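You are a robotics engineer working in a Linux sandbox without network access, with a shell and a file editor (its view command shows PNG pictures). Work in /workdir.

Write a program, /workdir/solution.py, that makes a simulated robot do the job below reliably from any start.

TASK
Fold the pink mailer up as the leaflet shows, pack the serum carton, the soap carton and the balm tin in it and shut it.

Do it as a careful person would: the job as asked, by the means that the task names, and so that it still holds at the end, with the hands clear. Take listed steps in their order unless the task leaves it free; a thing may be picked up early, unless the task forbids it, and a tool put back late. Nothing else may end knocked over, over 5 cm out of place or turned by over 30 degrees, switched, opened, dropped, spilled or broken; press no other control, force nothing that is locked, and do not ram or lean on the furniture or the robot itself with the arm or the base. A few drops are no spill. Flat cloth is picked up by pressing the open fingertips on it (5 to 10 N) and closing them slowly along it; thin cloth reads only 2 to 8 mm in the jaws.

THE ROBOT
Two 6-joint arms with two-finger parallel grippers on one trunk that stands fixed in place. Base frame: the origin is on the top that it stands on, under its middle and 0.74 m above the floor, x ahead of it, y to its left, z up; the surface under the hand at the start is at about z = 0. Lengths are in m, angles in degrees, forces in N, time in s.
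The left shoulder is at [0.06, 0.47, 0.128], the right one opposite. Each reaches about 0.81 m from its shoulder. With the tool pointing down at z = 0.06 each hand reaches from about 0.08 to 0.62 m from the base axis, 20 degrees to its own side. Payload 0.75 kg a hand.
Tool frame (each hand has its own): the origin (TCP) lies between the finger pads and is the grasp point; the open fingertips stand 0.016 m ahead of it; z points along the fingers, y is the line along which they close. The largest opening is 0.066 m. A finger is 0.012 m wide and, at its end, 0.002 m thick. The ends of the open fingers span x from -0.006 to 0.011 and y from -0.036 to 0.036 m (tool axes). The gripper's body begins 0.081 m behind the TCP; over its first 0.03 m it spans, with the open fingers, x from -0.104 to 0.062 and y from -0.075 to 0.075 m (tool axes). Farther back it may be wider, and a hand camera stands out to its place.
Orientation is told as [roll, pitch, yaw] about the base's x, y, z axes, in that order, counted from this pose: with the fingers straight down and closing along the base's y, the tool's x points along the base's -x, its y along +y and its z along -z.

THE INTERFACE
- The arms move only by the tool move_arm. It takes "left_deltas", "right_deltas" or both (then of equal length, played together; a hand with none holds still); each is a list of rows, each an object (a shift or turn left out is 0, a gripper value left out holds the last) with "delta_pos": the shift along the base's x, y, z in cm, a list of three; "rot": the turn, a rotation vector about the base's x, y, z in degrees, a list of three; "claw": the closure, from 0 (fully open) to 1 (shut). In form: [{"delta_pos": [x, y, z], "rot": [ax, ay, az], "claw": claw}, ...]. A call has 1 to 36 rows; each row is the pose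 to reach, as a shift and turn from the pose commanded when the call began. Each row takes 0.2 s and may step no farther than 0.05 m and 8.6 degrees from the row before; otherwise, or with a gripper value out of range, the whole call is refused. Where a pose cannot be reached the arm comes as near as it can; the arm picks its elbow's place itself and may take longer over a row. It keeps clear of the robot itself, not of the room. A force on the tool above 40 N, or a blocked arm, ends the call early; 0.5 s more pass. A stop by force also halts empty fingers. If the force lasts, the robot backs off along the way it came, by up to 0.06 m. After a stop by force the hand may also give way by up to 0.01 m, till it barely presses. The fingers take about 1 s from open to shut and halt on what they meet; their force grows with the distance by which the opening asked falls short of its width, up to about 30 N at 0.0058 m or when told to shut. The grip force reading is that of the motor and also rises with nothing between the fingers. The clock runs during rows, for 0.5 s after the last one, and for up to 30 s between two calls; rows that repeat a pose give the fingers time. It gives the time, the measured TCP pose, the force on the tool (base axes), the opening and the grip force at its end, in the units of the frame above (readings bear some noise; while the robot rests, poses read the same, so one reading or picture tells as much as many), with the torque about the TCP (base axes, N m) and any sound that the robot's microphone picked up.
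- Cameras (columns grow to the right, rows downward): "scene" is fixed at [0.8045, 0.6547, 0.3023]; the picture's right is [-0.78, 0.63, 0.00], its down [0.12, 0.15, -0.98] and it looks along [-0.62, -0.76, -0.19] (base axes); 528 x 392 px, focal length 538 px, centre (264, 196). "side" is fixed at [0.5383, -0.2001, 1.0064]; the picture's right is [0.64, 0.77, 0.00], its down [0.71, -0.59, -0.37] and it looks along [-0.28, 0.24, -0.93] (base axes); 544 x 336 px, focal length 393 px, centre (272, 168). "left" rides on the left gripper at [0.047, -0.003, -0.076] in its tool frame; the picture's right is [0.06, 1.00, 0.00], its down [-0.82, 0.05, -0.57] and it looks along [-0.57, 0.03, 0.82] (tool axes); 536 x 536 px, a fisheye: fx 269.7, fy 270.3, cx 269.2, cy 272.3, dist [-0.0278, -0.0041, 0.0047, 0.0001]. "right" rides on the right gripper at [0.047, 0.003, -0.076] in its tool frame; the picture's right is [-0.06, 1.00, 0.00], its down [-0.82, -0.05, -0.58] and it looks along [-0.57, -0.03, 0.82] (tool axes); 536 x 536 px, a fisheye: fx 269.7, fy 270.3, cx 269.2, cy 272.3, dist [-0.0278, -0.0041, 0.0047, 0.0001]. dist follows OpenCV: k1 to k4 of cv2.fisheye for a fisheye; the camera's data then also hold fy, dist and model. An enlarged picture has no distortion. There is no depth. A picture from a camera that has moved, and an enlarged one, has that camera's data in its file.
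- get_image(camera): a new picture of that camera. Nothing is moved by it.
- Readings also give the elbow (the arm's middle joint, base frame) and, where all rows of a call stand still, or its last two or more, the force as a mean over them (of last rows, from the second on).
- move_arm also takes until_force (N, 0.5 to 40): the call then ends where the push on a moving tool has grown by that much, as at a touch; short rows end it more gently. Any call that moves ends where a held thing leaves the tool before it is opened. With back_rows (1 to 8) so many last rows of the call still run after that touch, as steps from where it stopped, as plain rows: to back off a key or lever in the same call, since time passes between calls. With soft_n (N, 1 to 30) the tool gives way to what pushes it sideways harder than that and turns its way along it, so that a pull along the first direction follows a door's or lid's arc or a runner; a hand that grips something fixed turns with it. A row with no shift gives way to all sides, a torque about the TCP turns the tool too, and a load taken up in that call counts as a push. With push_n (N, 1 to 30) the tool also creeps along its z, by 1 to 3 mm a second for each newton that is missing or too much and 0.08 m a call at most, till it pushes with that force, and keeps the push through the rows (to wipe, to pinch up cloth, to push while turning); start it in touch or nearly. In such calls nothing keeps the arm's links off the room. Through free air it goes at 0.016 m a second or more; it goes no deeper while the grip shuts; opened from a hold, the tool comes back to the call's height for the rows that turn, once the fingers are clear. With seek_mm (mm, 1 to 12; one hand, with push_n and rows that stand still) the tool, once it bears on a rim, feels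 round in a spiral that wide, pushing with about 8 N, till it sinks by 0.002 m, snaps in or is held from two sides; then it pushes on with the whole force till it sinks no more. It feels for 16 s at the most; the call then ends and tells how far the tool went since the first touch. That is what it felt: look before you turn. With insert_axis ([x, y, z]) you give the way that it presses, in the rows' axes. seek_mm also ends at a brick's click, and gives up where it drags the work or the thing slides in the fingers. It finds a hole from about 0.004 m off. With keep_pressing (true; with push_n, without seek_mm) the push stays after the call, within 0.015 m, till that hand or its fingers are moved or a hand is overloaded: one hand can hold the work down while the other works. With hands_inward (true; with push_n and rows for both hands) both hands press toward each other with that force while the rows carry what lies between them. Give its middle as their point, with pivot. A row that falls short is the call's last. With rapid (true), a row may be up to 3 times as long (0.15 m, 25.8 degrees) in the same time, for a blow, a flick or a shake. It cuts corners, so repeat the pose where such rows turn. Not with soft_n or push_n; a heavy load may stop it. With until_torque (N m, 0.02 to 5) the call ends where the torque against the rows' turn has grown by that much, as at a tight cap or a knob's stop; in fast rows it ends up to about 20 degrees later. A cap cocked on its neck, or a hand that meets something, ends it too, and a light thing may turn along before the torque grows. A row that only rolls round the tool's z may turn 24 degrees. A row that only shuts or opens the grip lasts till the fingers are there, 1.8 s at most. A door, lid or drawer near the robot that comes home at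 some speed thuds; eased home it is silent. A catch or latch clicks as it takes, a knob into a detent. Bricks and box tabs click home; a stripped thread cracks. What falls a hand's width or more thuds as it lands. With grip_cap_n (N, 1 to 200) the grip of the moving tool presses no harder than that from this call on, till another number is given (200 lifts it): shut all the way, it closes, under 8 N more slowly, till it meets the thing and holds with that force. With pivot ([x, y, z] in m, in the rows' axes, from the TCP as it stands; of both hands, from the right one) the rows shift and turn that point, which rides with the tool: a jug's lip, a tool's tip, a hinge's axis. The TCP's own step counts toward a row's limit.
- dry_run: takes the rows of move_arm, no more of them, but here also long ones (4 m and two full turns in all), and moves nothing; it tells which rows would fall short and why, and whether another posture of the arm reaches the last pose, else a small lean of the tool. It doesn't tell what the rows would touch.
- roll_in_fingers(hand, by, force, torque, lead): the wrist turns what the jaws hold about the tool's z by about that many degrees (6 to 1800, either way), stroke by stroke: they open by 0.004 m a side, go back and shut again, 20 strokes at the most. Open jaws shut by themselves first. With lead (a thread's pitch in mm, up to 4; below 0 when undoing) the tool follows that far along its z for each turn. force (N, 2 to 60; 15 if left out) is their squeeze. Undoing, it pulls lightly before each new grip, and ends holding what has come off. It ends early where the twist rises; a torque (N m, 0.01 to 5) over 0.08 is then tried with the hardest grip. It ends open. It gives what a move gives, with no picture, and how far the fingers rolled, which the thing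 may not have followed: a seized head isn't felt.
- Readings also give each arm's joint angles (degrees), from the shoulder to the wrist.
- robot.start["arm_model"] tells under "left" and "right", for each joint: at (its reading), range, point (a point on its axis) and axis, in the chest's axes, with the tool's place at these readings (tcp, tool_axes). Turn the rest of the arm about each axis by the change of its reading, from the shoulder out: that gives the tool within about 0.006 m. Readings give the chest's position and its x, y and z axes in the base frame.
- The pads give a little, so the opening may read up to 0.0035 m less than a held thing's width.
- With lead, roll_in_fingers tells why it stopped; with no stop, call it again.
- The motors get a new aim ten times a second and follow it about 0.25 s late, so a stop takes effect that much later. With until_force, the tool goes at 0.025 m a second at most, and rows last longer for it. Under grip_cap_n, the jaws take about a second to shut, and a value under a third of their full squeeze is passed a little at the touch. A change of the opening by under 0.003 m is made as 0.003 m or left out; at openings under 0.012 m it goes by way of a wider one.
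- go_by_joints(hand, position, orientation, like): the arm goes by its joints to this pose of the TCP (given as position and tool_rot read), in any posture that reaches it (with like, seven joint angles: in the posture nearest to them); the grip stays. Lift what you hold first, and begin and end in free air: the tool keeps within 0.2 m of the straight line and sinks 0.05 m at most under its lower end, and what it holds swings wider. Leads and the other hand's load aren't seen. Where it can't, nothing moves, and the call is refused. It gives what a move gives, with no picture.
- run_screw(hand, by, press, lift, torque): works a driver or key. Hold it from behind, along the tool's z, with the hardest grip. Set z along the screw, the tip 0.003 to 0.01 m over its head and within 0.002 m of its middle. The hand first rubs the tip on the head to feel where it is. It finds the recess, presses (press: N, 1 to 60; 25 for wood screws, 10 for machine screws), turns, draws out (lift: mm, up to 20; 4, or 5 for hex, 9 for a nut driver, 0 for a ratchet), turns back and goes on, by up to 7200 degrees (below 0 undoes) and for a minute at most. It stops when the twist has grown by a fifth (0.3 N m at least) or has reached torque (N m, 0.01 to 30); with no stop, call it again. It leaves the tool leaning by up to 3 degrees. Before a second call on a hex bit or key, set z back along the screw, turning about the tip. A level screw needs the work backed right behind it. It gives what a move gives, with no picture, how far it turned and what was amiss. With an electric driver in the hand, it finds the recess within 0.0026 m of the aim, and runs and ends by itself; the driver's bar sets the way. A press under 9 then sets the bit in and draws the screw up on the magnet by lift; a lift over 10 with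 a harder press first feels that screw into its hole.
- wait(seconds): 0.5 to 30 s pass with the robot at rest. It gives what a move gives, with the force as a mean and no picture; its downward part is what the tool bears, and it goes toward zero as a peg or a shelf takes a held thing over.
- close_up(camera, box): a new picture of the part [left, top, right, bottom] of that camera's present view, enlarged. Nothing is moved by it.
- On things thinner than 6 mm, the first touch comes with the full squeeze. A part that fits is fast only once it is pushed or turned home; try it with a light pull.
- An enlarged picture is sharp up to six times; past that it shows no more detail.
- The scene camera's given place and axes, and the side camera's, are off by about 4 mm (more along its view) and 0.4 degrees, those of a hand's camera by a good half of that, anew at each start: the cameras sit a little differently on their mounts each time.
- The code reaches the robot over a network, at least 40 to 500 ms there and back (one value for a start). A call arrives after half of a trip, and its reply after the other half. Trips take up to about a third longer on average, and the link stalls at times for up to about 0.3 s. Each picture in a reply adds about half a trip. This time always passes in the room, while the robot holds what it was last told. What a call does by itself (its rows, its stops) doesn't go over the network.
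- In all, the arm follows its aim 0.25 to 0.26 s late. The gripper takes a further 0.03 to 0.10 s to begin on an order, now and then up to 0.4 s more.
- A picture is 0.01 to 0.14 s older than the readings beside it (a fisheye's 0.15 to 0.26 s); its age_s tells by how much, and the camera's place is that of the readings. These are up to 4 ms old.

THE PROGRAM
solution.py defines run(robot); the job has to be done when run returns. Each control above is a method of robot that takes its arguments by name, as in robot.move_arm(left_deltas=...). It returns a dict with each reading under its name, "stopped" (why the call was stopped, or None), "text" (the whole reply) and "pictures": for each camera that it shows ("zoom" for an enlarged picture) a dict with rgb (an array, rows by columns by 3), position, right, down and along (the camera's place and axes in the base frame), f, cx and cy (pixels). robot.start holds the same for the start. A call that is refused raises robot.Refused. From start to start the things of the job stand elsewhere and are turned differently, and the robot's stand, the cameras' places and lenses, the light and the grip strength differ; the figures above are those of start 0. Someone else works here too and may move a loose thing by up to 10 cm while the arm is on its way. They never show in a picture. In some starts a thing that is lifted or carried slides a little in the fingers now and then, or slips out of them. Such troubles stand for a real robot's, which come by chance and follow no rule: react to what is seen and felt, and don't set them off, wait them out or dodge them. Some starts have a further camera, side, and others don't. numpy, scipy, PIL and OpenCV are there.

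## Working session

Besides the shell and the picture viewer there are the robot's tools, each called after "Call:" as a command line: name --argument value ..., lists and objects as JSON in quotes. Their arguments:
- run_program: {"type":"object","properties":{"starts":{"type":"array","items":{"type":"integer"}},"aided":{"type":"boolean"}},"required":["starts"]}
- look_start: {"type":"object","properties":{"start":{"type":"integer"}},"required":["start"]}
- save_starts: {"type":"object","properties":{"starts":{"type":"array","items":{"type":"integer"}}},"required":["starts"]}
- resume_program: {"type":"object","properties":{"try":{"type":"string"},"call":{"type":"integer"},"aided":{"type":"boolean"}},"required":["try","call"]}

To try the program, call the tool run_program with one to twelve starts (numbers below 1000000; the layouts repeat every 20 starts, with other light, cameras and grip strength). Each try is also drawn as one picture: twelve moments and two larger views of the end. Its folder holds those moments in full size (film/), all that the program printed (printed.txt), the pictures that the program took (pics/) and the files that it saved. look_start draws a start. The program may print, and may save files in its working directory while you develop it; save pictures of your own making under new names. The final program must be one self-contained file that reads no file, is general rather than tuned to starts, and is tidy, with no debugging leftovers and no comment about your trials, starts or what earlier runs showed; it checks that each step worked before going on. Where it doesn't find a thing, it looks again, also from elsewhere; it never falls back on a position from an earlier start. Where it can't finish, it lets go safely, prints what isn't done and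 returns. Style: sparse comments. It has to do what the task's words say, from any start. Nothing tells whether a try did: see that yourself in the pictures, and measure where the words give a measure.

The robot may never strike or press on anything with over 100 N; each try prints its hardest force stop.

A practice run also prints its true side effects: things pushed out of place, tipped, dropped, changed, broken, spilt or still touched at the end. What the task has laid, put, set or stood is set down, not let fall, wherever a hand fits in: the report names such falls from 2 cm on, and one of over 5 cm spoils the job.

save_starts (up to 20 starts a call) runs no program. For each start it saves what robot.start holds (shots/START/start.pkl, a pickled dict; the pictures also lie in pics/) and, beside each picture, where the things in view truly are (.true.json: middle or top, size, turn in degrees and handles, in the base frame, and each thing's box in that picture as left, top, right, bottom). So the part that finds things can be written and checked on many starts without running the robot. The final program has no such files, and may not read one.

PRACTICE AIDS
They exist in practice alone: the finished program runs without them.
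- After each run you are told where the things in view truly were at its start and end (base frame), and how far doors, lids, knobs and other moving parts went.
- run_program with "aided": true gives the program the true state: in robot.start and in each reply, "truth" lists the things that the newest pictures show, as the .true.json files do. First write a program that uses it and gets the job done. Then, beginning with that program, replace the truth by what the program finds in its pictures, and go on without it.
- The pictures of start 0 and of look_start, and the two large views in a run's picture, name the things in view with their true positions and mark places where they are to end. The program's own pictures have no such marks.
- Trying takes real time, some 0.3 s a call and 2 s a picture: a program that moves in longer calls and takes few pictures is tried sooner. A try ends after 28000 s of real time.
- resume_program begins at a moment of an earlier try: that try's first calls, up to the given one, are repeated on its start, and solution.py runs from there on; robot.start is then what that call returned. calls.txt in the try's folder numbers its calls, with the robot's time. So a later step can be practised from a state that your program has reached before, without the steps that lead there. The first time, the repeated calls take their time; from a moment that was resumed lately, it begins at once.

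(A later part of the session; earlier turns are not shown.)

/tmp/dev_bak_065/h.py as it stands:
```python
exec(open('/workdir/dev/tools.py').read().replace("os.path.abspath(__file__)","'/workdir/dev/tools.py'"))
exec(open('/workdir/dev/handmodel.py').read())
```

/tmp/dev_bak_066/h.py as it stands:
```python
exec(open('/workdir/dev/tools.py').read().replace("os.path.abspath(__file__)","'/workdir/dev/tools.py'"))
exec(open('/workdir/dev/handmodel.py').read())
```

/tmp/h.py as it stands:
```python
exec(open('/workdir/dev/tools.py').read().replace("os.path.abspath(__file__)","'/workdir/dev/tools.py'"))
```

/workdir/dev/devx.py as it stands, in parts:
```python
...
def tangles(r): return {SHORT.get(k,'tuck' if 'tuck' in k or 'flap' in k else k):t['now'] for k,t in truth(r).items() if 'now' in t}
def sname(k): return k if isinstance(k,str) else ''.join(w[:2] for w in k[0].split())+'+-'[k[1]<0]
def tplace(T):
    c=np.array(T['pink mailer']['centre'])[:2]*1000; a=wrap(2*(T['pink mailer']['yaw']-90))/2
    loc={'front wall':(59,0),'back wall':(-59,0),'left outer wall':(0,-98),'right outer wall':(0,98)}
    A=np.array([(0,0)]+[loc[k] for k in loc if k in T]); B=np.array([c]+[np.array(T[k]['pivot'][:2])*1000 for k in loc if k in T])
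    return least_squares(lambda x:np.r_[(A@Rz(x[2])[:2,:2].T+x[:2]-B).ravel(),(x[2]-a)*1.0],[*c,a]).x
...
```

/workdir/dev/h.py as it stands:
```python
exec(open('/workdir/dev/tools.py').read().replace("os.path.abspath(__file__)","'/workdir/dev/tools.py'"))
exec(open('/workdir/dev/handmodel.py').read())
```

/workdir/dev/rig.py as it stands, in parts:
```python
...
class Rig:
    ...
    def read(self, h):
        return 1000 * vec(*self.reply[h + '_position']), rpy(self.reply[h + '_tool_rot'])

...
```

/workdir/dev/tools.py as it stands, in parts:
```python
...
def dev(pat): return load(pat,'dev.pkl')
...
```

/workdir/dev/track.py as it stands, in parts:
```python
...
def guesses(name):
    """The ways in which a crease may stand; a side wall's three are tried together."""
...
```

Call:
run_program --starts '[60,61,62,63,64,65,66,67]' --aided true

```text
start 60: the program ran to its end; ended at 887 s after 460 calls; force stops 0; side effects: none; picture: runs/067_start60/film.png
truly, at the start (base frame, m): pink mailer middle [0.252, -0.11, 0.002], turned 102.0 degrees; serum carton middle [0.211, 0.226, 0.024], turned 91.0 degrees; pink mailer inside top [0.249, -0.111, 0.003], turned 102.0 degrees; soap carton middle [0.281, 0.227, 0.02], turned 84.0 degrees; balm tin middle [0.354, 0.216, 0.02], turned 88.0 degrees; pink mailer front wall middle [0.34, -0.091, 0.002], turned to 0.0 degrees (shut 90.0, open 0.0); pink mailer right front ear middle [0.312, 0.027, 0.002], turned to -0.0 degrees (shut 90.0, open 0.0); pink mailer right outer wall middle [0.225, 0.016, 0.002], turned to -0.0 degrees (shut 90.0, open 0.0); pink mailer right wall top middle [0.217, 0.049, 0.002], turned to 0.0 degrees (shut 90.0, open 0.0); pink mailer left front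 ear middle [0.365, -0.209, 0.002], turned to -0.0 degrees (shut 90.0, open 0.0); pink mailer right inner wall middle [0.21, 0.082, 0.002], turned to 0.0 degrees (shut 90.0, open 0.0); pink mailer back wall middle [0.165, -0.129, 0.002], turned to -0.0 degrees (shut 90.0, open 0.0); pink mailer left outer wall middle [0.28, -0.236, 0.002], turned to -0.0 degrees (shut 90.0, open 0.0); pink mailer right back ear middle [0.14, -0.011, 0.002], turned to 0.0 degrees (shut 90.0, open 0.0); order board middle [0.283, 0.223, 0.005], turned 88.0 degrees; pink mailer left wall top middle [0.288, -0.269, 0.002], turned to 0.0 degrees (shut 90.0, open 0.0)
truly, at the end (base frame, m): pink mailer middle [0.247, -0.016, 0.002], turned 88.0 degrees; serum carton middle [0.24, -0.069, 0.018], turned -4.0 degrees; pink mailer inside top [0.243, -0.016, 0.003], turned 88.0 degrees; soap carton middle [0.227, 0.029, 0.014], turned -3.0 degrees; balm tin middle [0.265, -0.023, 0.014], turned 15.0 degrees; pink mailer left wall top middle [0.243, -0.111, 0.062], turned to 93.7 degrees (shut 90.0, open 0.0); pink mailer right back ear middle [0.218, 0.08, 0.03], turned to 89.5 degrees (shut 90.0, open 0.0); pink mailer left outer wall middle [0.243, -0.115, 0.032], turned to 89.6 degrees (shut 90.0, open 0.0); pink mailer left front ear middle [0.276, -0.113, 0.031], turned to 89.5 degrees (shut 90.0, open 0.0); pink mailer left lid wing middle [0.243, -0.102, 0.038], turned to 92.5 degrees (shut 90.0, open 0.0); pink mailer left inner wall middle [0.243, -0.107, 0.032], turned to 85.6 degrees (shut 90.0, open 0.0); pink mailer right wall top middle [0.251, 0.079, 0.063], turned to 80.7 degrees (shut 90.0, open 0.0); pink mailer left back ear middle [0.211, -0.11, 0.03], turned to 89.5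 degrees (shut 90.0, open 0.0); pink mailer right outer wall middle [0.251, 0.082, 0.032], turned to 89.6 degrees (shut 90.0, open 0.0); pink mailer right inner wall middle [0.25, 0.075, 0.034], turned to 98.5 degrees (shut 90.0, open 0.0); pink mailer right lid wing middle [0.25, 0.07, 0.038], turned to 92.7 degrees (shut 90.0, open 0.0)
truly, parts that move: pink mailer front wall turns from 90 (shut) to 0 (open) degrees: 0 at the start, 0 to 161.1 on the way, 89.2 at the end; pink mailer right front ear turns from 90 (shut) to 0 (open) degrees: -0 at the start, -78.4 to 172 on the way, 89.5 at the end; pink mailer right outer wall turns from 90 (shut) to 0 (open) degrees: -0 at the start, -0.1 to 90.4 on the way, 89.6 at the end; pink mailer right wall top turns from 90 (shut) to 0 (open) degrees: 0 at the start, 0 to 96.3 on the way, 80.7 at the end; pink mailer left front ear turns from 90 (shut) to 0 (open) degrees: -0 at the start, -78.4 to 172 on the way, 89.5 at the end; pink mailer right inner wall turns from 90 (shut) to 0 (open) degrees: 0 at the start, 0 to 101.5 on the way, 98.5 at the end; pink mailer back wall turns from 90 (shut) to 0 (open) degrees: -0 at the start, -0 to 92.3 on the way, 91.2 at the end; pink mailer left outer wall turns from 90 (shut) to 0 (open) degrees: -0 at the start, -0.1 to 90.5 on the way, 89.6 at the end
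calibrated [7, 8] [ 248.2 -110.8   12.6] 0.76 0.98
held balm tin 0.89 [ 0.  -0.   2.3] [ 0. -0. -0.] 46.6
held soap carton 0.86 [ 0.8 -0.  -0.5] [ 0.  -0.7 -0. ] 43.0
held serum carton 0.68 [ 0.8 -0.  -6. ] [-0. -1.  0.] 27.8
DONE shut

start 61: the program ran to its end; ended at 836 s after 476 calls; force stops 0; side effects: none; picture: runs/067_start61/film.png
truly, at the start (base frame, m): pink mailer middle [0.293, -0.135, 0.002], turned 83.0 degrees; serum carton middle [0.199, 0.258, 0.024], turned 79.0 degrees; pink mailer inside top [0.289, -0.134, 0.003], turned 83.0 degrees; soap carton middle [0.268, 0.245, 0.02], turned 72.0 degrees; balm tin middle [0.338, 0.22, 0.02], turned 76.0 degrees; pink mailer right outer wall middle [0.31, -0.007, 0.002], turned to -0.0 degrees (shut 90.0, open 0.0); pink mailer right wall top middle [0.314, 0.027, 0.002], turned to 0.0 degrees (shut 90.0, open 0.0); pink mailer right back ear middle [0.221, -0.003, 0.002], turned to 0.0 degrees (shut 90.0, open 0.0); pink mailer right inner wall middle [0.318, 0.06, 0.002], turned to 0.0 degrees (shut 90.0, open 0.0); pink mailer right front ear middle [0.396, -0.026, 0.002], turned to -0.0 degrees (shut 90.0, open 0.0); pink mailer back wall middle [0.204, -0.123, 0.002], turned to -0.0 degrees (shut 90.0, open 0.0); pink mailer front wall middle [0.382, -0.146, 0.002], turned to 0.0 degrees (shut 90.0, open 0.0); order board middle [0.269, 0.241, 0.005], turned 76.0 degrees; pink mailer right lid wing middle [0.13, -0.003, 0.002], turned to 0.0 degrees (shut 90.0, open 0.0); pink mailer lid middle [0.117, -0.112, 0.002], turned to -0.0 degrees (shut 90.0, open 0.0); pink mailer left outer wall middle [0.276, -0.263, 0.002], turned to -0.0 degrees (shut 90.0, open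 0.0)
truly, at the end (base frame, m): pink mailer middle [0.245, -0.007, 0.002], turned 87.0 degrees; serum carton middle [0.237, -0.06, 0.018], turned -4.0 degrees; pink mailer inside top [0.241, -0.007, 0.003], turned 87.0 degrees; soap carton middle [0.225, 0.038, 0.014], turned -4.0 degrees; balm tin middle [0.265, -0.013, 0.014], turned 4.0 degrees; pink mailer left wall top middle [0.24, -0.102, 0.062], turned to 93.7 degrees (shut 90.0, open 0.0); pink mailer right back ear middle [0.218, 0.089, 0.03], turned to 89.5 degrees (shut 90.0, open 0.0); pink mailer left outer wall middle [0.24, -0.106, 0.032], turned to 89.6 degrees (shut 90.0, open 0.0); pink mailer left front ear middle [0.273, -0.104, 0.031], turned to 89.5 degrees (shut 90.0, open 0.0); pink mailer left lid wing middle [0.24, -0.093, 0.038], turned to 92.5 degrees (shut 90.0, open 0.0); pink mailer left inner wall middle [0.24, -0.099, 0.032], turned to 85.6 degrees (shut 90.0, open 0.0); pink mailer right wall top middle [0.25, 0.088, 0.063], turned to 82.9 degrees (shut 90.0, open 0.0); pink mailer left back ear middle [0.208, -0.101, 0.03], turned to 89.5 degrees (shut 90.0, open 0.0); pink mailer right outer wall middle [0.25, 0.091, 0.032], turned to 89.6 degrees (shut 90.0, open 0.0); pink mailer right inner wall middle [0.25, 0.084, 0.033], turned to 96.4 degrees (shut 90.0, open 0.0); pink mailer right lid wing middle [0.249, 0.078, 0.038], turned to 93.3 degrees (shut 90.0, open 0.0)
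truly, parts that move: pink mailer right outer wall turns from 90 (shut) to 0 (open) degrees: -0 at the start, -0.1 to 90.6 on the way, 89.6 at the end; pink mailer right wall top turns from 90 (shut) to 0 (open) degrees: 0 at the start, -0.1 to 98 on the way, 82.9 at the end; pink mailer right back ear turns from 90 (shut) to 0 (open) degrees: 0 at the start, 0 to 172 on the way, 89.5 at the end; pink mailer right inner wall turns from 90 (shut) to 0 (open) degrees: 0 at the start, 0 to 100.3 on the way, 96.4 at the end; pink mailer right front ear turns from 90 (shut) to 0 (open) degrees: -0 at the start, -78.6 to 172 on the way, 89.5 at the end; pink mailer back wall turns from 90 (shut) to 0 (open) degrees: -0 at the start, -0 to 92.3 on the way, 91.2 at the end; pink mailer front wall turns from 90 (shut) to 0 (open) degrees: 0 at the start, 0 to 161.2 on the way, 89.2 at the end; pink mailer right lid wing turns from 90 (shut) to 0 (open) degrees: 0 at the start, -2.2 to 172 on the way, 93.3 at the end
calibrated [7, 8] [ 289.5 -137.8   -7.4] 1.12 0.96
held balm tin 0.99 [-2.2  0.  -0.3] [ 0.   0.5 -0. ] 46.6
held soap carton 0.93 [-0.8 -0.   0.2] [ 0.  -0.5  0. ] 43.0
held serum carton 0.76 [ 4.5 -0.  -4.3] [-0. -1.  0.] 27.8
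DONE shut

start 62: the program ran to its end; ended at 833 s after 462 calls; force stops 0; side effects: none; picture: runs/067_start62/film.png
truly, at the start (base frame, m): pink mailer middle [0.265, -0.105, 0.002], turned 87.0 degrees; serum carton middle [0.204, 0.222, 0.024], turned 109.0 degrees; pink mailer inside top [0.261, -0.105, 0.003], turned 87.0 degrees; soap carton middle [0.27, 0.245, 0.02], turned 102.0 degrees; balm tin middle [0.344, 0.257, 0.02], turned 106.0 degrees; pink mailer front wall middle [0.354, -0.11, 0.002], turned to 0.0 degrees (shut 90.0, open 0.0); pink mailer right front ear middle [0.36, 0.011, 0.002], turned to -0.0 degrees (shut 90.0, open 0.0); pink mailer right outer wall middle [0.272, 0.023, 0.002], turned to -0.0 degrees (shut 90.0, open 0.0); pink mailer right wall top middle [0.274, 0.057, 0.002], turned to 0.0 degrees (shut 90.0, open 0.0); pink mailer right inner wall middle [0.276, 0.09, 0.002], turned to 0.0 degrees (shut 90.0, open 0.0); pink mailer left front ear middle [0.346, -0.231, 0.002], turned to -0.0 degrees (shut 90.0, open 0.0); pink mailer back wall middle [0.175, -0.1, 0.002], turned to -0.0 degrees (shut 90.0, open 0.0); pink mailer right back ear middle [0.183, 0.02, 0.002], turned to 0.0 degrees (shut 90.0, open 0.0); pink mailer left outer wall middle [0.257, -0.234, 0.002], turned to -0.0 degrees (shut 90.0, open 0.0); pink mailer left wall top middle [0.256, -0.268, 0.002], turned to 0.0 degrees (shut 90.0, open 0.0); order board middle [0.273, 0.242, 0.005], turned 106.0 degrees
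truly, at the end (base frame, m): pink mailer middle [0.253, -0.018, 0.002], turned 90.0 degrees; serum carton middle [0.245, -0.073, 0.018], turned 2.0 degrees; pink mailer inside top [0.249, -0.018, 0.003], turned 90.0 degrees; soap carton middle [0.233, 0.023, 0.014], turned 0.0 degrees; balm tin middle [0.275, -0.027, 0.014], turned 36.0 degrees; pink mailer left wall top middle [0.253, -0.113, 0.062], turned to 93.6 degrees (shut 90.0, open 0.0); pink mailer right back ear middle [0.221, 0.078, 0.03], turned to 89.5 degrees (shut 90.0, open 0.0); pink mailer right wall top middle [0.254, 0.078, 0.063], turned to 81.1 degrees (shut 90.0, open 0.0); pink mailer left outer wall middle [0.253, -0.116, 0.032], turned to 89.6 degrees (shut 90.0, open 0.0); pink mailer left lid wing middle [0.253, -0.104, 0.038], turned to 91.9 degrees (shut 90.0, open 0.0); pink mailer left front ear middle [0.286, -0.113, 0.031], turned to 89.5 degrees (shut 90.0, open 0.0); pink mailer left inner wall middle [0.253, -0.109, 0.032], turned to 85.7 degrees (shut 90.0, open 0.0); pink mailer right outer wall middle [0.254, 0.081, 0.032], turned to 89.6 degrees (shut 90.0, open 0.0); pink mailer left back ear middle [0.221, -0.113, 0.03], turned to 89.5 degrees (shut 90.0, open 0.0); pink mailer right inner wall middle [0.254, 0.074, 0.034], turned to 98.2 degrees (shut 90.0, open 0.0); pink mailer right lid wing middle [0.253, 0.069, 0.038], turned to 92.0 degrees (shut 90.0, open 0.0)
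truly, parts that move: pink mailer front wall turns from 90 (shut) to 0 (open) degrees: 0 at the start, 0 to 161.1 on the way, 89.2 at the end; pink mailer right front ear turns from 90 (shut) to 0 (open) degrees: -0 at the start, -78.3 to 172 on the way, 89.5 at the end; pink mailer right outer wall turns from 90 (shut) to 0 (open) degrees: -0 at the start, -0.1 to 91.5 on the way, 89.6 at the end; pink mailer right wall top turns from 90 (shut) to 0 (open) degrees: 0 at the start, -0.2 to 100.1 on the way, 81.1 at the end; pink mailer right inner wall turns from 90 (shut) to 0 (open) degrees: 0 at the start, 0 to 108.6 on the way, 98.2 at the end; pink mailer left front ear turns from 90 (shut) to 0 (open) degrees: -0 at the start, -78.3 to 172 on the way, 89.5 at the end; pink mailer back wall turns from 90 (shut) to 0 (open) degrees: -0 at the start, -0 to 92.3 on the way, 91.2 at the end; pink mailer right back ear turns from 90 (shut) to 0 (open) degrees: 0 at the start, 0 to 172 on the way, 89.5 at the end
calibrated [7, 7] [264.6 -99.2  -2.6] 0.97 0.93
Starting a step anew, as the left hand cannot reach [286. -34.  75.]
held balm tin 0.99 [ 0.5 -0.  -1.8] [0. 0. 0.] 46.5
held soap carton 0.95 [-0.3  0.  -1.3] [-0.  -0.5  0. ] 43.0
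held serum carton 0.67 [ 5.3  0.  -8.7] [-0.  -1.5 -0. ] 28.5
DONE shut

start 63: the program ran to its end; ended at 923 s after 521 calls; force stops 1, the hardest at 40 N; side effects: none; picture: runs/067_start63/film.png
truly, at the start (base frame, m): pink mailer middle [0.247, -0.126, 0.002], turned 105.0 degrees; serum carton middle [0.191, 0.237, 0.024], turned 98.0 degrees; pink mailer inside top [0.243, -0.127, 0.003], turned 105.0 degrees; soap carton middle [0.26, 0.247, 0.02], turned 91.0 degrees; balm tin middle [0.335, 0.245, 0.02], turned 95.0 degrees; pink mailer right front ear middle [0.302, 0.014, 0.002], turned to -0.0 degrees (shut 90.0, open 0.0); pink mailer right outer wall middle [0.215, -0.001, 0.002], turned to -0.0 degrees (shut 90.0, open 0.0); pink mailer front wall middle [0.334, -0.103, 0.002], turned to 0.0 degrees (shut 90.0, open 0.0); pink mailer right wall top middle [0.206, 0.032, 0.002], turned to 0.0 degrees (shut 90.0, open 0.0); pink mailer right inner wall middle [0.198, 0.064, 0.002], turned to 0.0 degrees (shut 90.0, open 0.0); pink mailer right back ear middle [0.131, -0.031, 0.002], turned to 0.0 degrees (shut 90.0, open 0.0); pink mailer back wall middle [0.16, -0.148, 0.002], turned to -0.0 degrees (shut 90.0, open 0.0); order board middle [0.263, 0.243, 0.005], turned 95.0 degrees; pink mailer left front ear middle [0.363, -0.221, 0.002], turned to -0.0 degrees (shut 90.0, open 0.0); pink mailer left outer wall middle [0.28, -0.251, 0.002], turned to -0.0 degrees (shut 90.0, open 0.0); pink mailer right lid wing middle [0.047, -0.064, 0.002], turned to 0.0 degrees (shut 90.0, open 0.0)
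truly, at the end (base frame, m): pink mailer middle [0.239, -0.012, 0.002], turned 89.0 degrees; serum carton middle [0.232, -0.068, 0.018], turned -2.0 degrees; pink mailer inside top [0.235, -0.012, 0.003], turned 89.0 degrees; soap carton middle [0.219, 0.033, 0.014], turned -1.0 degrees; balm tin middle [0.259, -0.021, 0.014], turned 23.0 degrees; pink mailer left wall top middle [0.237, -0.107, 0.062], turned to 93.6 degrees (shut 90.0, open 0.0); pink mailer left outer wall middle [0.236, -0.111, 0.032], turned to 89.6 degrees (shut 90.0, open 0.0); pink mailer left front ear middle [0.27, -0.108, 0.031], turned to 89.5 degrees (shut 90.0, open 0.0); pink mailer left lid wing middle [0.237, -0.098, 0.038], turned to 92.3 degrees (shut 90.0, open 0.0); pink mailer right wall top middle [0.241, 0.083, 0.063], turned to 81.2 degrees (shut 90.0, open 0.0); pink mailer left inner wall middle [0.237, -0.103, 0.032], turned to 85.7 degrees (shut 90.0, open 0.0); pink mailer left back ear middle [0.204, -0.106, 0.03], turned to 89.5 degrees (shut 90.0, open 0.0); pink mailer right outer wall middle [0.241, 0.086, 0.032], turned to 89.6 degrees (shut 90.0, open 0.0); pink mailer right inner wall middle [0.241, 0.079, 0.034], turned to 98.0 degrees (shut 90.0, open 0.0); pink mailer right lid wing middle [0.241, 0.074, 0.038], turned to 92.5 degrees (shut 90.0, open 0.0); order board middle [0.263, 0.243, 0.005], turned 95.0 degrees
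truly, parts that move: pink mailer right front ear turns from 90 (shut) to 0 (open) degrees: -0 at the start, -78.3 to 172 on the way, 89.5 at the end; pink mailer right outer wall turns from 90 (shut) to 0 (open) degrees: -0 at the start, -0.1 to 91.1 on the way, 89.6 at the end; pink mailer front wall turns from 90 (shut) to 0 (open) degrees: 0 at the start, 0 to 161.1 on the way, 89.2 at the end; pink mailer right wall top turns from 90 (shut) to 0 (open) degrees: 0 at the start, -0.3 to 98.4 on the way, 81.2 at the end; pink mailer right inner wall turns from 90 (shut) to 0 (open) degrees: 0 at the start, 0 to 110.1 on the way, 98 at the end; pink mailer right back ear turns from 90 (shut) to 0 (open) degrees: 0 at the start, 0 to 172 on the way, 89.5 at the end; pink mailer back wall turns from 90 (shut) to 0 (open) degrees: -0 at the start, -0 to 92.3 on the way, 91.2 at the end; pink mailer left front ear turns from 90 (shut) to 0 (open) degrees: -0 at the start, -78.3 to 172 on the way, 89.5 at the end
calibrated [7, 8] [ 246.4 -128.5   14. ] 0.67 0.95
Starting a step anew, as stopped in row 6 (left hand): the force on the tool passed its limit at 40 N (the readings are from after the stop); the commanded pose is now the measured one
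Starting a step anew, as the left hand cannot reach [271. -43.  75.]
held balm tin 0.98 [-0.1 -0.   2.3] [ 0.  -0.5 -0. ] 46.8
held soap carton 0.93 [-0.   0.  -0.5] [-0.  -0.5 -0. ] 43.1
held serum carton 0.76 [ 2.7 -0.  -2.1] [-0.  -2.3 -0. ] 28.0
DONE shut

start 64: the program ran to its end; ended at 852 s after 478 calls; force stops 0; side effects: none; picture: runs/067_start64/film.png
truly, at the start (base frame, m): pink mailer middle [0.277, -0.128, 0.002], turned 93.0 degrees; serum carton middle [0.198, 0.23, 0.024], turned 88.0 degrees; pink mailer inside top [0.273, -0.128, 0.003], turned 93.0 degrees; soap carton middle [0.268, 0.228, 0.02], turned 81.0 degrees; balm tin middle [0.341, 0.213, 0.02], turned 85.0 degrees; pink mailer front wall middle [0.366, -0.122, 0.002], turned to 0.0 degrees (shut 90.0, open 0.0); order board middle [0.27, 0.224, 0.005], turned 85.0 degrees; pink mailer right front ear middle [0.358, -0.001, 0.002], turned to -0.0 degrees (shut 90.0, open 0.0); pink mailer right outer wall middle [0.27, 0.001, 0.002], turned to -0.0 degrees (shut 90.0, open 0.0); pink mailer left front ear middle [0.373, -0.243, 0.002], turned to -0.0 degrees (shut 90.0, open 0.0); pink mailer back wall middle [0.188, -0.133, 0.002], turned to -0.0 degrees (shut 90.0, open 0.0); pink mailer left outer wall middle [0.285, -0.256, 0.002], turned to -0.0 degrees (shut 90.0, open 0.0); pink mailer right wall top middle [0.268, 0.035, 0.002], turned to 0.0 degrees (shut 90.0, open 0.0); pink mailer right back ear middle [0.182, -0.012, 0.002], turned to 0.0 degrees (shut 90.0, open 0.0); pink mailer right inner wall middle [0.266, 0.068, 0.002], turned to 0.0 degrees (shut 90.0, open 0.0); pink mailer left wall top middle [0.287, -0.29, 0.002], turned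 to 0.0 degrees (shut 90.0, open 0.0)
truly, at the end (base frame, m): pink mailer middle [0.253, -0.015, 0.002], turned 90.0 degrees; serum carton middle [0.25, -0.066, 0.018], turned 0.0 degrees; pink mailer inside top [0.249, -0.015, 0.003], turned 90.0 degrees; soap carton middle [0.233, 0.033, 0.014], turned 1.0 degrees; balm tin middle [0.273, -0.018, 0.014], turned 15.0 degrees; pink mailer left wall top middle [0.253, -0.11, 0.062], turned to 93.7 degrees (shut 90.0, open 0.0); pink mailer right back ear middle [0.22, 0.08, 0.03], turned to 89.5 degrees (shut 90.0, open 0.0); pink mailer left outer wall middle [0.253, -0.113, 0.032], turned to 89.6 degrees (shut 90.0, open 0.0); pink mailer left lid wing middle [0.253, -0.101, 0.038], turned to 92.0 degrees (shut 90.0, open 0.0); pink mailer left front ear middle [0.286, -0.11, 0.031], turned to 89.5 degrees (shut 90.0, open 0.0); pink mailer left inner wall middle [0.253, -0.106, 0.032], turned to 85.6 degrees (shut 90.0, open 0.0); pink mailer right wall top middle [0.253, 0.08, 0.063], turned to 79.9 degrees (shut 90.0, open 0.0); pink mailer left back ear middle [0.221, -0.11, 0.03], turned to 89.5 degrees (shut 90.0, open 0.0); pink mailer right outer wall middle [0.253, 0.084, 0.032], turned to 89.6 degrees (shut 90.0, open 0.0); pink mailer right inner wall middle [0.253, 0.077, 0.034], turned to 99.4 degrees (shut 90.0, open 0.0); pink mailer right lid wing middle [0.252, 0.071, 0.038], turned to 92.3 degrees (shut 90.0, open 0.0)
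truly, parts that move: pink mailer front wall turns from 90 (shut) to 0 (open) degrees: 0 at the start, 0 to 161.1 on the way, 89.1 at the end; pink mailer right front ear turns from 90 (shut) to 0 (open) degrees: -0 at the start, -78.6 to 172 on the way, 89.5 at the end; pink mailer right outer wall turns from 90 (shut) to 0 (open) degrees: -0 at the start, -0.1 to 91.9 on the way, 89.6 at the end; pink mailer left front ear turns from 90 (shut) to 0 (open) degrees: -0 at the start, -78.6 to 172 on the way, 89.5 at the end; pink mailer back wall turns from 90 (shut) to 0 (open) degrees: -0 at the start, -0 to 92.3 on the way, 91.2 at the end; pink mailer left outer wall turns from 90 (shut) to 0 (open) degrees: -0 at the start, -0.1 to 90.6 on the way, 89.6 at the end; pink mailer right wall top turns from 90 (shut) to 0 (open) degrees: 0 at the start, -0.2 to 97.6 on the way, 79.9 at the end; pink mailer right back ear turns from 90 (shut) to 0 (open) degrees: 0 at the start, 0 to 172 on the way, 89.5 at the end
calibrated [7, 8] [ 270.9 -127.5    3.2] 1.01 1.0
Starting a step anew, as the left hand cannot reach [279. -38.  75.]
held balm tin 0.91 [ 2.6 -0.  -0.8] [ 0.  -1.5 -0. ] 46.6
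held soap carton 0.93 [ 3.3  0.  -0.5] [ 0. -1.  0.] 43.0
held serum carton 0.9 [ 0.5  0.  -0.8] [-0.  -0.5 -0. ] 27.9
DONE shut

start 65: the program ran to its end; ended at 863 s after 485 calls; force stops 1, the hardest at 40 N; side effects: none; picture: runs/067_start65/film.png
truly, at the start (base frame, m): pink mailer middle [0.256, -0.114, 0.002], turned 75.0 degrees; serum carton middle [0.193, 0.21, 0.024], turned 97.0 degrees; pink mailer inside top [0.252, -0.113, 0.003], turned 75.0 degrees; soap carton middle [0.263, 0.218, 0.02], turned 90.0 degrees; balm tin middle [0.337, 0.215, 0.02], turned 94.0 degrees; pink mailer right front ear middle [0.372, -0.02, 0.002], turned to -0.0 degrees (shut 90.0, open 0.0); pink mailer front wall middle [0.342, -0.137, 0.002], turned to 0.0 degrees (shut 90.0, open 0.0); order board middle [0.265, 0.214, 0.005], turned 94.0 degrees; pink mailer right outer wall middle [0.289, 0.011, 0.002], turned to -0.0 degrees (shut 90.0, open 0.0); pink mailer right wall top middle [0.298, 0.043, 0.002], turned to 0.0 degrees (shut 90.0, open 0.0); pink mailer right inner wall middle [0.307, 0.076, 0.002], turned to 0.0 degrees (shut 90.0, open 0.0); pink mailer right back ear middle [0.202, 0.026, 0.002], turned to 0.0 degrees (shut 90.0, open 0.0); pink mailer back wall middle [0.169, -0.09, 0.002], turned to -0.0 degrees (shut 90.0, open 0.0); pink mailer left front ear middle [0.309, -0.254, 0.002], turned to -0.0 degrees (shut 90.0, open 0.0); pink mailer left outer wall middle [0.222, -0.238, 0.002], turned to -0.0 degrees (shut 90.0, open 0.0); pink mailer left wall top middle [0.213, -0.271, 0.002], turned to 0.0 degrees (shut 90.0, open 0.0)
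truly, at the end (base frame, m): pink mailer middle [0.251, -0.014, 0.002], turned 90.0 degrees; serum carton middle [0.242, -0.071, 0.018], turned 0.0 degrees; pink mailer inside top [0.247, -0.014, 0.003], turned 90.0 degrees; soap carton middle [0.231, 0.028, 0.014], turned 0.0 degrees; balm tin middle [0.273, -0.027, 0.014], turned 23.0 degrees; pink mailer left wall top middle [0.251, -0.109, 0.063], turned to 87.7 degrees (shut 90.0, open 0.0); pink mailer right back ear middle [0.22, 0.081, 0.03], turned to 89.5 degrees (shut 90.0, open 0.0); pink mailer right wall top middle [0.252, 0.081, 0.063], turned to 76.9 degrees (shut 90.0, open 0.0); pink mailer left outer wall middle [0.251, -0.113, 0.032], turned to 89.5 degrees (shut 90.0, open 0.0); pink mailer left front ear middle [0.285, -0.109, 0.032], turned to 89.5 degrees (shut 90.0, open 0.0); pink mailer left lid wing middle [0.251, -0.1, 0.038], turned to 92.5 degrees (shut 90.0, open 0.0); pink mailer left inner wall middle [0.251, -0.106, 0.033], turned to 91.6 degrees (shut 90.0, open 0.0); pink mailer right outer wall middle [0.252, 0.084, 0.032], turned to 89.7 degrees (shut 90.0, open 0.0); pink mailer left back ear middle [0.219, -0.109, 0.03], turned to 89.5 degrees (shut 90.0, open 0.0); pink mailer right inner wall middle [0.252, 0.077, 0.034], turned to 102.3 degrees (shut 90.0, open 0.0); pink mailer right lid wing middle [0.252, 0.072, 0.038], turned to 92.3 degrees (shut 90.0, open 0.0)
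truly, parts that move: pink mailer right front ear turns from 90 (shut) to 0 (open) degrees: -0 at the start, -78.7 to 172 on the way, 89.5 at the end; pink mailer front wall turns from 90 (shut) to 0 (open) degrees: 0 at the start, 0 to 161.2 on the way, 88.2 at the end; pink mailer right outer wall turns from 90 (shut) to 0 (open) degrees: -0 at the start, -0.1 to 91.9 on the way, 89.7 at the end; pink mailer right wall top turns from 90 (shut) to 0 (open) degrees: 0 at the start, -0.2 to 95.8 on the way, 76.9 at the end; pink mailer right inner wall turns from 90 (shut) to 0 (open) degrees: 0 at the start, 0 to 110.1 on the way, 102.3 at the end; pink mailer right back ear turns from 90 (shut) to 0 (open) degrees: 0 at the start, 0 to 172 on the way, 89.5 at the end; pink mailer back wall turns from 90 (shut) to 0 (open) degrees: -0 at the start, -0 to 92.3 on the way, 91.2 at the end; pink mailer left front ear turns from 90 (shut) to 0 (open) degrees: -0 at the start, -78.7 to 172 on the way, 89.5 at the end
calibrated [7, 8] [ 252.5 -112.9  -15.7] 0.82 0.96
Starting a step anew, as stopped in row 7 (left hand): the force on the tool passed its limit at 40 N (the readings are from after the stop); the commanded pose is now the measured one
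Starting a step anew, as the left hand cannot reach [281. -37.  75.]
held balm tin 0.85 [ 1.  -0.   0.9] [0. 1. 0.] 46.9
held soap carton 0.81 [ 0.5  0.  -2.3] [-0. -1.  0.] 43.0
held serum carton 0.76 [ 5.3  0.  -8.7] [ 0.  -2.8  0. ] 27.9
DONE shut

start 66: the program ran to its end; ended at 869 s after 479 calls; force stops 0; side effects: none; picture: runs/067_start66/film.png
truly, at the start (base frame, m): pink mailer middle [0.29, -0.096, 0.002], turned 80.0 degrees; serum carton middle [0.2, 0.242, 0.024], turned 76.0 degrees; pink mailer inside top [0.287, -0.095, 0.003], turned 80.0 degrees; soap carton middle [0.268, 0.225, 0.02], turned 69.0 degrees; balm tin middle [0.336, 0.196, 0.02], turned 73.0 degrees; pink mailer front wall middle [0.378, -0.112, 0.002], turned to 0.0 degrees (shut 90.0, open 0.0); pink mailer right front ear middle [0.399, 0.007, 0.002], turned to -0.0 degrees (shut 90.0, open 0.0); pink mailer left front ear middle [0.355, -0.231, 0.002], turned to -0.0 degrees (shut 90.0, open 0.0); pink mailer right outer wall middle [0.314, 0.031, 0.002], turned to -0.0 degrees (shut 90.0, open 0.0); pink mailer back wall middle [0.202, -0.08, 0.002], turned to -0.0 degrees (shut 90.0, open 0.0); pink mailer left outer wall middle [0.267, -0.223, 0.002], turned to -0.0 degrees (shut 90.0, open 0.0); pink mailer right wall top middle [0.32, 0.064, 0.002], turned to 0.0 degrees (shut 90.0, open 0.0); pink mailer left wall top middle [0.261, -0.256, 0.002], turned to 0.0 degrees (shut 90.0, open 0.0); pink mailer right back ear middle [0.226, 0.039, 0.002], turned to 0.0 degrees (shut 90.0, open 0.0); pink mailer left back ear middle [0.182, -0.199, 0.002], turned to 0.0 degrees (shut 90.0, open 0.0); pink mailer right inner wall middle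 [0.326, 0.097, 0.002], turned to 0.0 degrees (shut 90.0, open 0.0)
truly, at the end (base frame, m): pink mailer middle [0.253, -0.035, 0.002], turned 94.0 degrees; serum carton middle [0.253, -0.09, 0.018], turned 2.0 degrees; pink mailer inside top [0.249, -0.035, 0.003], turned 94.0 degrees; soap carton middle [0.233, 0.005, 0.014], turned 4.0 degrees; balm tin middle [0.277, -0.041, 0.014], turned 6.0 degrees; pink mailer left wall top middle [0.259, -0.13, 0.063], turned to 86.0 degrees (shut 90.0, open 0.0); pink mailer right back ear middle [0.214, 0.058, 0.03], turned to 89.5 degrees (shut 90.0, open 0.0); pink mailer right wall top middle [0.247, 0.06, 0.063], turned to 76.3 degrees (shut 90.0, open 0.0); pink mailer left outer wall middle [0.259, -0.134, 0.032], turned to 89.6 degrees (shut 90.0, open 0.0); pink mailer left lid wing middle [0.258, -0.121, 0.038], turned to 92.0 degrees (shut 90.0, open 0.0); pink mailer left front ear middle [0.292, -0.128, 0.032], turned to 89.5 degrees (shut 90.0, open 0.0); pink mailer left inner wall middle [0.258, -0.126, 0.033], turned to 93.4 degrees (shut 90.0, open 0.0); pink mailer right outer wall middle [0.246, 0.063, 0.032], turned to 89.7 degrees (shut 90.0, open 0.0); pink mailer left back ear middle [0.227, -0.132, 0.03], turned to 89.5 degrees (shut 90.0, open 0.0); pink mailer right inner wall middle [0.247, 0.056, 0.034], turned to 102.8 degrees (shut 90.0, open 0.0); pink mailer right lid wing middle [0.247, 0.051, 0.038], turned to 92.2 degrees (shut 90.0, open 0.0)
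truly, parts that move: pink mailer front wall turns from 90 (shut) to 0 (open) degrees: 0 at the start, 0 to 161 on the way, 88.2 at the end; pink mailer right front ear turns from 90 (shut) to 0 (open) degrees: -0 at the start, -78.1 to 172 on the way, 89.6 at the end; pink mailer left front ear turns from 90 (shut) to 0 (open) degrees: -0 at the start, -78.1 to 172 on the way, 89.5 at the end; pink mailer right outer wall turns from 90 (shut) to 0 (open) degrees: -0 at the start, -0.1 to 93 on the way, 89.7 at the end; pink mailer back wall turns from 90 (shut) to 0 (open) degrees: -0 at the start, -0 to 92.3 on the way, 91.3 at the end; pink mailer left outer wall turns from 90 (shut) to 0 (open) degrees: -0 at the start, -0.7 to 90.8 on the way, 89.6 at the end; pink mailer right wall top turns from 90 (shut) to 0 (open) degrees: 0 at the start, 0 to 90.7 on the way, 76.3 at the end; pink mailer left wall top turns from 90 (shut) to 0 (open) degrees: 0 at the start, -0.3 to 92.2 on the way, 86 at the end
calibrated [7, 7] [288.9 -97.6 -11.3] 0.69 0.92
Starting a step anew, as the left hand cannot reach [287. -32.  75.]
held balm tin 0.94 [ 0.2 -0.  -1.3] [ 0.   0.7 -0. ] 47.3
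held soap carton 0.83 [ 0.  -0.   0.2] [ 0.  4. -0.] 43.0
held serum carton 0.88 [ 1.5 -0.  -2. ] [-0. -2.  0.] 28.0
DONE shut

start 67: the program ran to its end; ended at 1020 s after 561 calls; force stops 2, the hardest at 50 N; side effects: none; picture: runs/067_start67/film.png
truly, at the start (base frame, m): pink mailer middle [0.25, -0.119, 0.002], turned 95.0 degrees; serum carton middle [0.215, 0.195, 0.024], turned 114.0 degrees; pink mailer inside top [0.246, -0.119, 0.003], turned 95.0 degrees; soap carton middle [0.279, 0.224, 0.02], turned 107.0 degrees; balm tin middle [0.35, 0.244, 0.02], turned 111.0 degrees; pink mailer right outer wall middle [0.239, 0.009, 0.002], turned to -0.0 degrees (shut 90.0, open 0.0); pink mailer right front ear middle [0.327, 0.009, 0.002], turned to -0.0 degrees (shut 90.0, open 0.0); pink mailer right wall top middle [0.236, 0.043, 0.002], turned to 0.0 degrees (shut 90.0, open 0.0); pink mailer front wall middle [0.339, -0.111, 0.002], turned to 0.0 degrees (shut 90.0, open 0.0); pink mailer right inner wall middle [0.233, 0.076, 0.002], turned to 0.0 degrees (shut 90.0, open 0.0); pink mailer right back ear middle [0.152, -0.006, 0.002], turned to 0.0 degrees (shut 90.0, open 0.0); order board middle [0.282, 0.222, 0.005], turned 111.0 degrees; pink mailer back wall middle [0.161, -0.127, 0.002], turned to -0.0 degrees (shut 90.0, open 0.0); pink mailer left front ear middle [0.349, -0.232, 0.002], turned to -0.0 degrees (shut 90.0, open 0.0); pink mailer left outer wall middle [0.262, -0.248, 0.002], turned to -0.0 degrees (shut 90.0, open 0.0); pink mailer right lid wing middle [0.063, -0.026, 0.002], turned to 0.0 degrees (shut 90.0, open 0.0)
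truly, at the end (base frame, m): pink mailer middle [0.371, -0.048, 0.002], turned 73.0 degrees; serum carton middle [0.355, -0.082, 0.018], turned -17.0 degrees; pink mailer inside top [0.367, -0.046, 0.003], turned 73.0 degrees; soap carton middle [0.366, 0.007, 0.014], turned -12.0 degrees; balm tin middle [0.391, -0.046, 0.014], turned 25.0 degrees; pink mailer left lid wing middle [0.314, -0.121, 0.119], turned to 91.5 degrees (shut 90.0, open 0.0); pink mailer left wall top middle [0.333, -0.176, 0.054], turned to 48.6 degrees (shut 90.0, open 0.0); pink mailer left inner wall middle [0.342, -0.147, 0.062], turned to 69.1 degrees (shut 90.0, open 0.0); pink mailer left outer wall middle [0.338, -0.159, 0.026], turned to 53.3 degrees (shut 90.0, open 0.0); pink mailer left front ear middle [0.376, -0.147, 0.031], turned to 91.6 degrees (shut 90.0, open 0.0); pink mailer left back ear middle [0.312, -0.129, 0.031], turned to 90.7 degrees (shut 90.0, open 0.0); pink mailer tuck flap middle [0.346, -0.04, 0.181], turned to 76.5 degrees (shut 90.0, open 0.0); pink mailer lid middle [0.317, -0.031, 0.12], turned to 5.1 degrees (shut 90.0, open 0.0); pink mailer front wall middle [0.428, -0.064, 0.032], turned to 89.8 degrees (shut 90.0, open 0.0); pink mailer right lid wing middle [0.363, 0.045, 0.119], turned to 92.3 degrees (shut 90.0, open 0.0); order board middle [0.282, 0.222, 0.005], turned 111.0 degrees
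truly, parts that move: pink mailer right outer wall turns from 90 (shut) to 0 (open) degrees: -0 at the start, -0.1 to 91 on the way, 89.6 at the end; pink mailer right front ear turns from 90 (shut) to 0 (open) degrees: -0 at the start, -78.9 to 172 on the way, 89.5 at the end; pink mailer right wall top turns from 90 (shut) to 0 (open) degrees: 0 at the start, 0 to 99.3 on the way, 81.7 at the end; pink mailer front wall turns from 90 (shut) to 0 (open) degrees: 0 at the start, 0 to 161.4 on the way, 89.8 at the end; pink mailer right inner wall turns from 90 (shut) to 0 (open) degrees: 0 at the start, 0 to 109.6 on the way, 97.6 at the end; pink mailer right back ear turns from 90 (shut) to 0 (open) degrees: 0 at the start, 0 to 172 on the way, 89.5 at the end; pink mailer back wall turns from 90 (shut) to 0 (open) degrees: -0 at the start, -0 to 92.3 on the way, 88.8 at the end; pink mailer left front ear turns from 90 (shut) to 0 (open) degrees: -0 at the start, -78.9 to 172 on the way, 91.6 at the end
calibrated [7, 8] [ 254.4 -118.1    5.1] 0.85 0.89
Starting a step anew, as the left hand cannot reach [276. -40.  72.]
held balm tin 0.98 [ 1.9 -0.   0.6] [-0.  -0.3  0. ] 46.9
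held soap carton 0.64 [-0.5 -0.  -0.4] [-0.   7.2  0. ] 43.6
held serum carton 0.69 [ 0.5  0.  -0.5] [-0. -1.  0.] 28.1
Starting a step anew, as stopped in row 12 (right hand): the force on the tool passed its limit at 48 N (the readings are from after the stop); the commanded pose is now the measured one
Starting a step anew, as stopped in row 12 (right hand): the force on the tool passed its limit at 50 N (the readings are from after the stop); the commanded pose is now the measured one
Starting a step anew, as the left hand cannot reach [338. 161. 125.]
Starting a step anew, as the left hand cannot reach [339. 163. 125.]
STUCK in shut the left hand cannot reach [339. 163. 125.]
```

```bash
cd /workdir && cat tr && cat > dev/story.py <<'E'
exec(open('/workdir/dev/h.py').read())
for pat in sys.argv[1:]:
    d=dev(pat); print('=====',pat,'gauge',d['gauge'])
    marks=sorted((S['calls'],n) for n,S in d['marks'].items())
    for (a,n),(b,_) in zip(marks,marks[1:]+[(d['base']+len(d['log']),'')]):
        E=d['log'][a-d['base']:b-d['base']]
        ev=[]
        for i,e in enumerate(E,a+1):
            r=e['reply']; st=[f for f,_ in e['stack'] if f not in('dev_run','_call','against','do')]
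            if 'click' in r['text']: ev.append('%d:CLICK%d(%s)'%(i,r['text'].count('click'),st[-1]))
            if r.get('stopped'): ev.append('%d:STOP(%s,%s)'%(i,'/'.join(st[-2:]),r['stopped'][8:45]))
            if 'let_go' in st and 'LETGO' not in ev[-1:]: ev.append('LETGO')
        out=[]
        for L in d['looks']:
            if L['tag']=='mailer' and a<L['call']<=b:
                F=tangles({'truth':L['fresh'].values()}); pl=tplace(L['fresh'] if 'pink mailer' in L['fresh'] else L['truth'])+L['gauge']
                e=L['got'][0]-pl; s=''
                for nm in L['names']:
                    for k in guesses(nm)[0]: s+=' %s %.0f/%s'%(sname(k),L['got'][1].get(k,0),'%.0f'%F[k] if k in F else '?')
                if s or L['fit']<.8 or abs(e*[1,1,2]).max()>3: out.append('%d f%.2f%s%s'%(L['call'],L['fit'],' e%s'%e if abs(e*[1,1,2]).max()>3 else '',s))
        print('%-22s %3d'%(n,a),' | '.join(out),' '.join(ev))
E
python3 dev/story.py 067_start67 067_start63 067_start66
```

```text
#!/bin/bash
python3 -c "
exec(open('/workdir/dev/h.py').read())
trace($1)"
===== 067_start67 gauge [4.2 0.9 0.1]
square                  39  
lift_front              57 79 f0.95 front 22/21 
fold_front              79 88 f0.95 front 96/96 
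lift_back_ear_right     88 111 f0.96 baea- 24/25 
fold_back_ear_right    111 119 f0.96 baea- 92/93 
lift_back_ear_left     119 142 f0.97 baea+ 25/25 
fold_back_ear_left     142 150 f0.97 baea+ 93/93 
fold_front_ear_left    150 171 f0.97 front 88/87 frea+ 96/94 
lift_side_left         171 185 f0.97 ou+ -0/? to+ 17/? in+ 12/30 
crease_side_left       185 200 f0.96 ou+ 43/? to+ 52/54 in+ 35/31 
close_side_left        200 204 f0.98 back -0/? | 217 f0.88 back 92/91 | 231 f0.83 ou+ 89/? to+ 85/79 in+ 95/? | 241 f0.96 ou+ 88/90 to+ 84/80 in+ 95/99 LETGO
fold_front_ear_right   241 262 f0.95 front 89/89 frea- 90/90 247:CLICK2(take_side)
lift_side_right        262 276 f0.92 ou- -2/? to- 16/? in- 11/? 
crease_side_right      276 291 f0.93 ou- 36/? to- 48/46 in- 31/31 
close_side_right       291 305 f0.91 ou- 90/? to- 85/70 in- 95/? | 335 f0.90 ou- 90/? to- 85/69 in- 95/? | 361 f0.88 ou- 91/? to- 86/69 in- 95/? | 379 f0.89 ou- 91/? to- 86/70 in- 95/? 326:STOP(close_side/roll_side,in row 7 (right hand): the held thing)
bring_box              379  
pack_balm              389 402 f0.70 
pack_soap              414  
pack_serum             439 454 f0.78 e[-2.5 -6.4  0.2] 
fold_tuck              467 479 f0.97 tuck 58/57 
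fold_wing_right        479 488 f0.94 wi- 95/92 
fold_wing_left         493 511 f0.89 wi+ 91/93 
shut                   516 533 f0.67 lid 5/9 tuck 55/73 | 551 f0.72 lid 3/5 tuck 56/76 | 558 f0.65 lid 3/5 tuck 57/76 | 561 f0.73 lid 3/5 tuck 57/76 524:STOP(shut_lid/both,in row 12 (right hand): the force on ) LETGO 542:STOP(shut_lid/both,in row 12 (right hand): the force on ) LETGO
===== 067_start63 gauge [-0.8 -2.5 -0.6]
square                  39  
lift_front              74 96 f0.96 front -1/0 | 113 f0.99 front 1/1 | 136 f0.88 front 29/28 105:STOP(lift_front/lift,in row 6 (left hand): the force on th) LETGO
fold_front             136 145 f0.94 front 96/96 
lift_back_ear_right    145 168 f0.98 baea- 22/24 
fold_back_ear_right    168 176 f0.98 baea- 92/93 
lift_back_ear_left     176 198 f0.96 baea+ 25/25 
fold_back_ear_left     198 206 f0.96 baea+ 93/93 
fold_front_ear_left    206 227 f0.95 front 86/86 frea+ 94/94 
lift_side_left         227 241 f0.95 ou+ -0/? to+ 15/? in+ 9/26 
crease_side_left       241 256 f0.95 ou+ 37/? to+ 51/56 in+ 33/27 
close_side_left        256 260 f0.98 back -1/? | 272 f0.84 back 91/91 | 286 f0.81 ou+ 90/? to+ 85/80 in+ 95/? | 296 f0.97 ou+ 88/90 to+ 84/80 in+ 95/99 LETGO
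fold_front_ear_right   296 317 f0.95 front 88/89 frea- 89/89 302:CLICK2(take_side)
lift_side_right        317 331 f0.90 ou- 3/? to- 8/? in- 7/? 
crease_side_right      331 346 f0.94 ou- 40/? to- 45/48 in- 31/28 
close_side_right       346 360 f0.93 ou- 89/? to- 84/78 in- 95/? | 371 f0.95 ou- 89/? to- 84/95 in- 95/? 366:CLICK2(seat_side)
bring_box              371  
pack_balm              380 396 f0.71 
pack_soap              409  
pack_serum             434  
fold_tuck              459 470 f0.99 tuck 57/56 
fold_wing_right        470 479 f0.98 wi- 92/92 
fold_wing_left         484 502 f0.96 wi+ 93/93 
shut                   507 521 f0.92 lid 89/? tuck 90/? 
end                    521  
===== 067_start66 gauge [-1.5 -1.6 -1. ]
square                  37  
lift_front              55 75 f0.97 front 21/21 
fold_front              75 84 f0.97 front 96/96 
lift_back_ear_right     84 107 f0.96 baea- 23/24 
fold_back_ear_right    107 115 f0.95 baea- 92/92 
lift_back_ear_left     115 135 f0.97 baea+ 26/26 
fold_back_ear_left     135 143 f0.97 baea+ 92/93 
fold_front_ear_left    143 164 f0.96 front 87/86 frea+ 94/94 
lift_side_left         164 178 f0.94 ou+ 1/? to+ 15/? in+ 10/? 
crease_side_left       178 193 f0.87 ou+ 40/? to+ 41/43 in+ 28/29 
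close_side_left        193 197 f0.94 back 0/? | 212 f0.86 back 92/91 | 229 f0.79 ou+ 89/? to+ 85/76 in+ 95/? | 240 f0.97 ou+ 88/90 to+ 84/76 in+ 95/103 219:STOP(close_side/roll_side,in row 7 (left hand): the held thing ) LETGO
fold_front_ear_right   240 249 f0.76 | 261 f0.91 front 87/88 frea- 94/94 
lift_side_right        261 274 f0.92 ou- -0/? to- 10/? in- 7/? 
crease_side_right      274 288 f0.94 ou- 37/? to- 49/51 in- 32/28 
close_side_right       288 303 f0.75 ou- 48/? to- 68/49 in- 46/64 | 317 f0.90 ou- 90/? to- 86/73 in- 95/? | 328 f0.95 ou- 90/? to- 86/86 in- 95/? 323:CLICK2(seat_side)
bring_box              328  
pack_balm              337 352 f0.72 
pack_soap              364 379 f0.73 
pack_serum             392 407 f0.78 e[-0.2 -3.8  0.5] 
fold_tuck              420 432 f0.95 tuck 60/59 
fold_wing_right        432 439 f0.93 wi- 96/92 
fold_wing_left         444 460 f0.93 wi+ 90/92 
shut                   465 479 f0.95 lid 88/? tuck 90/? 
end                    479  
```

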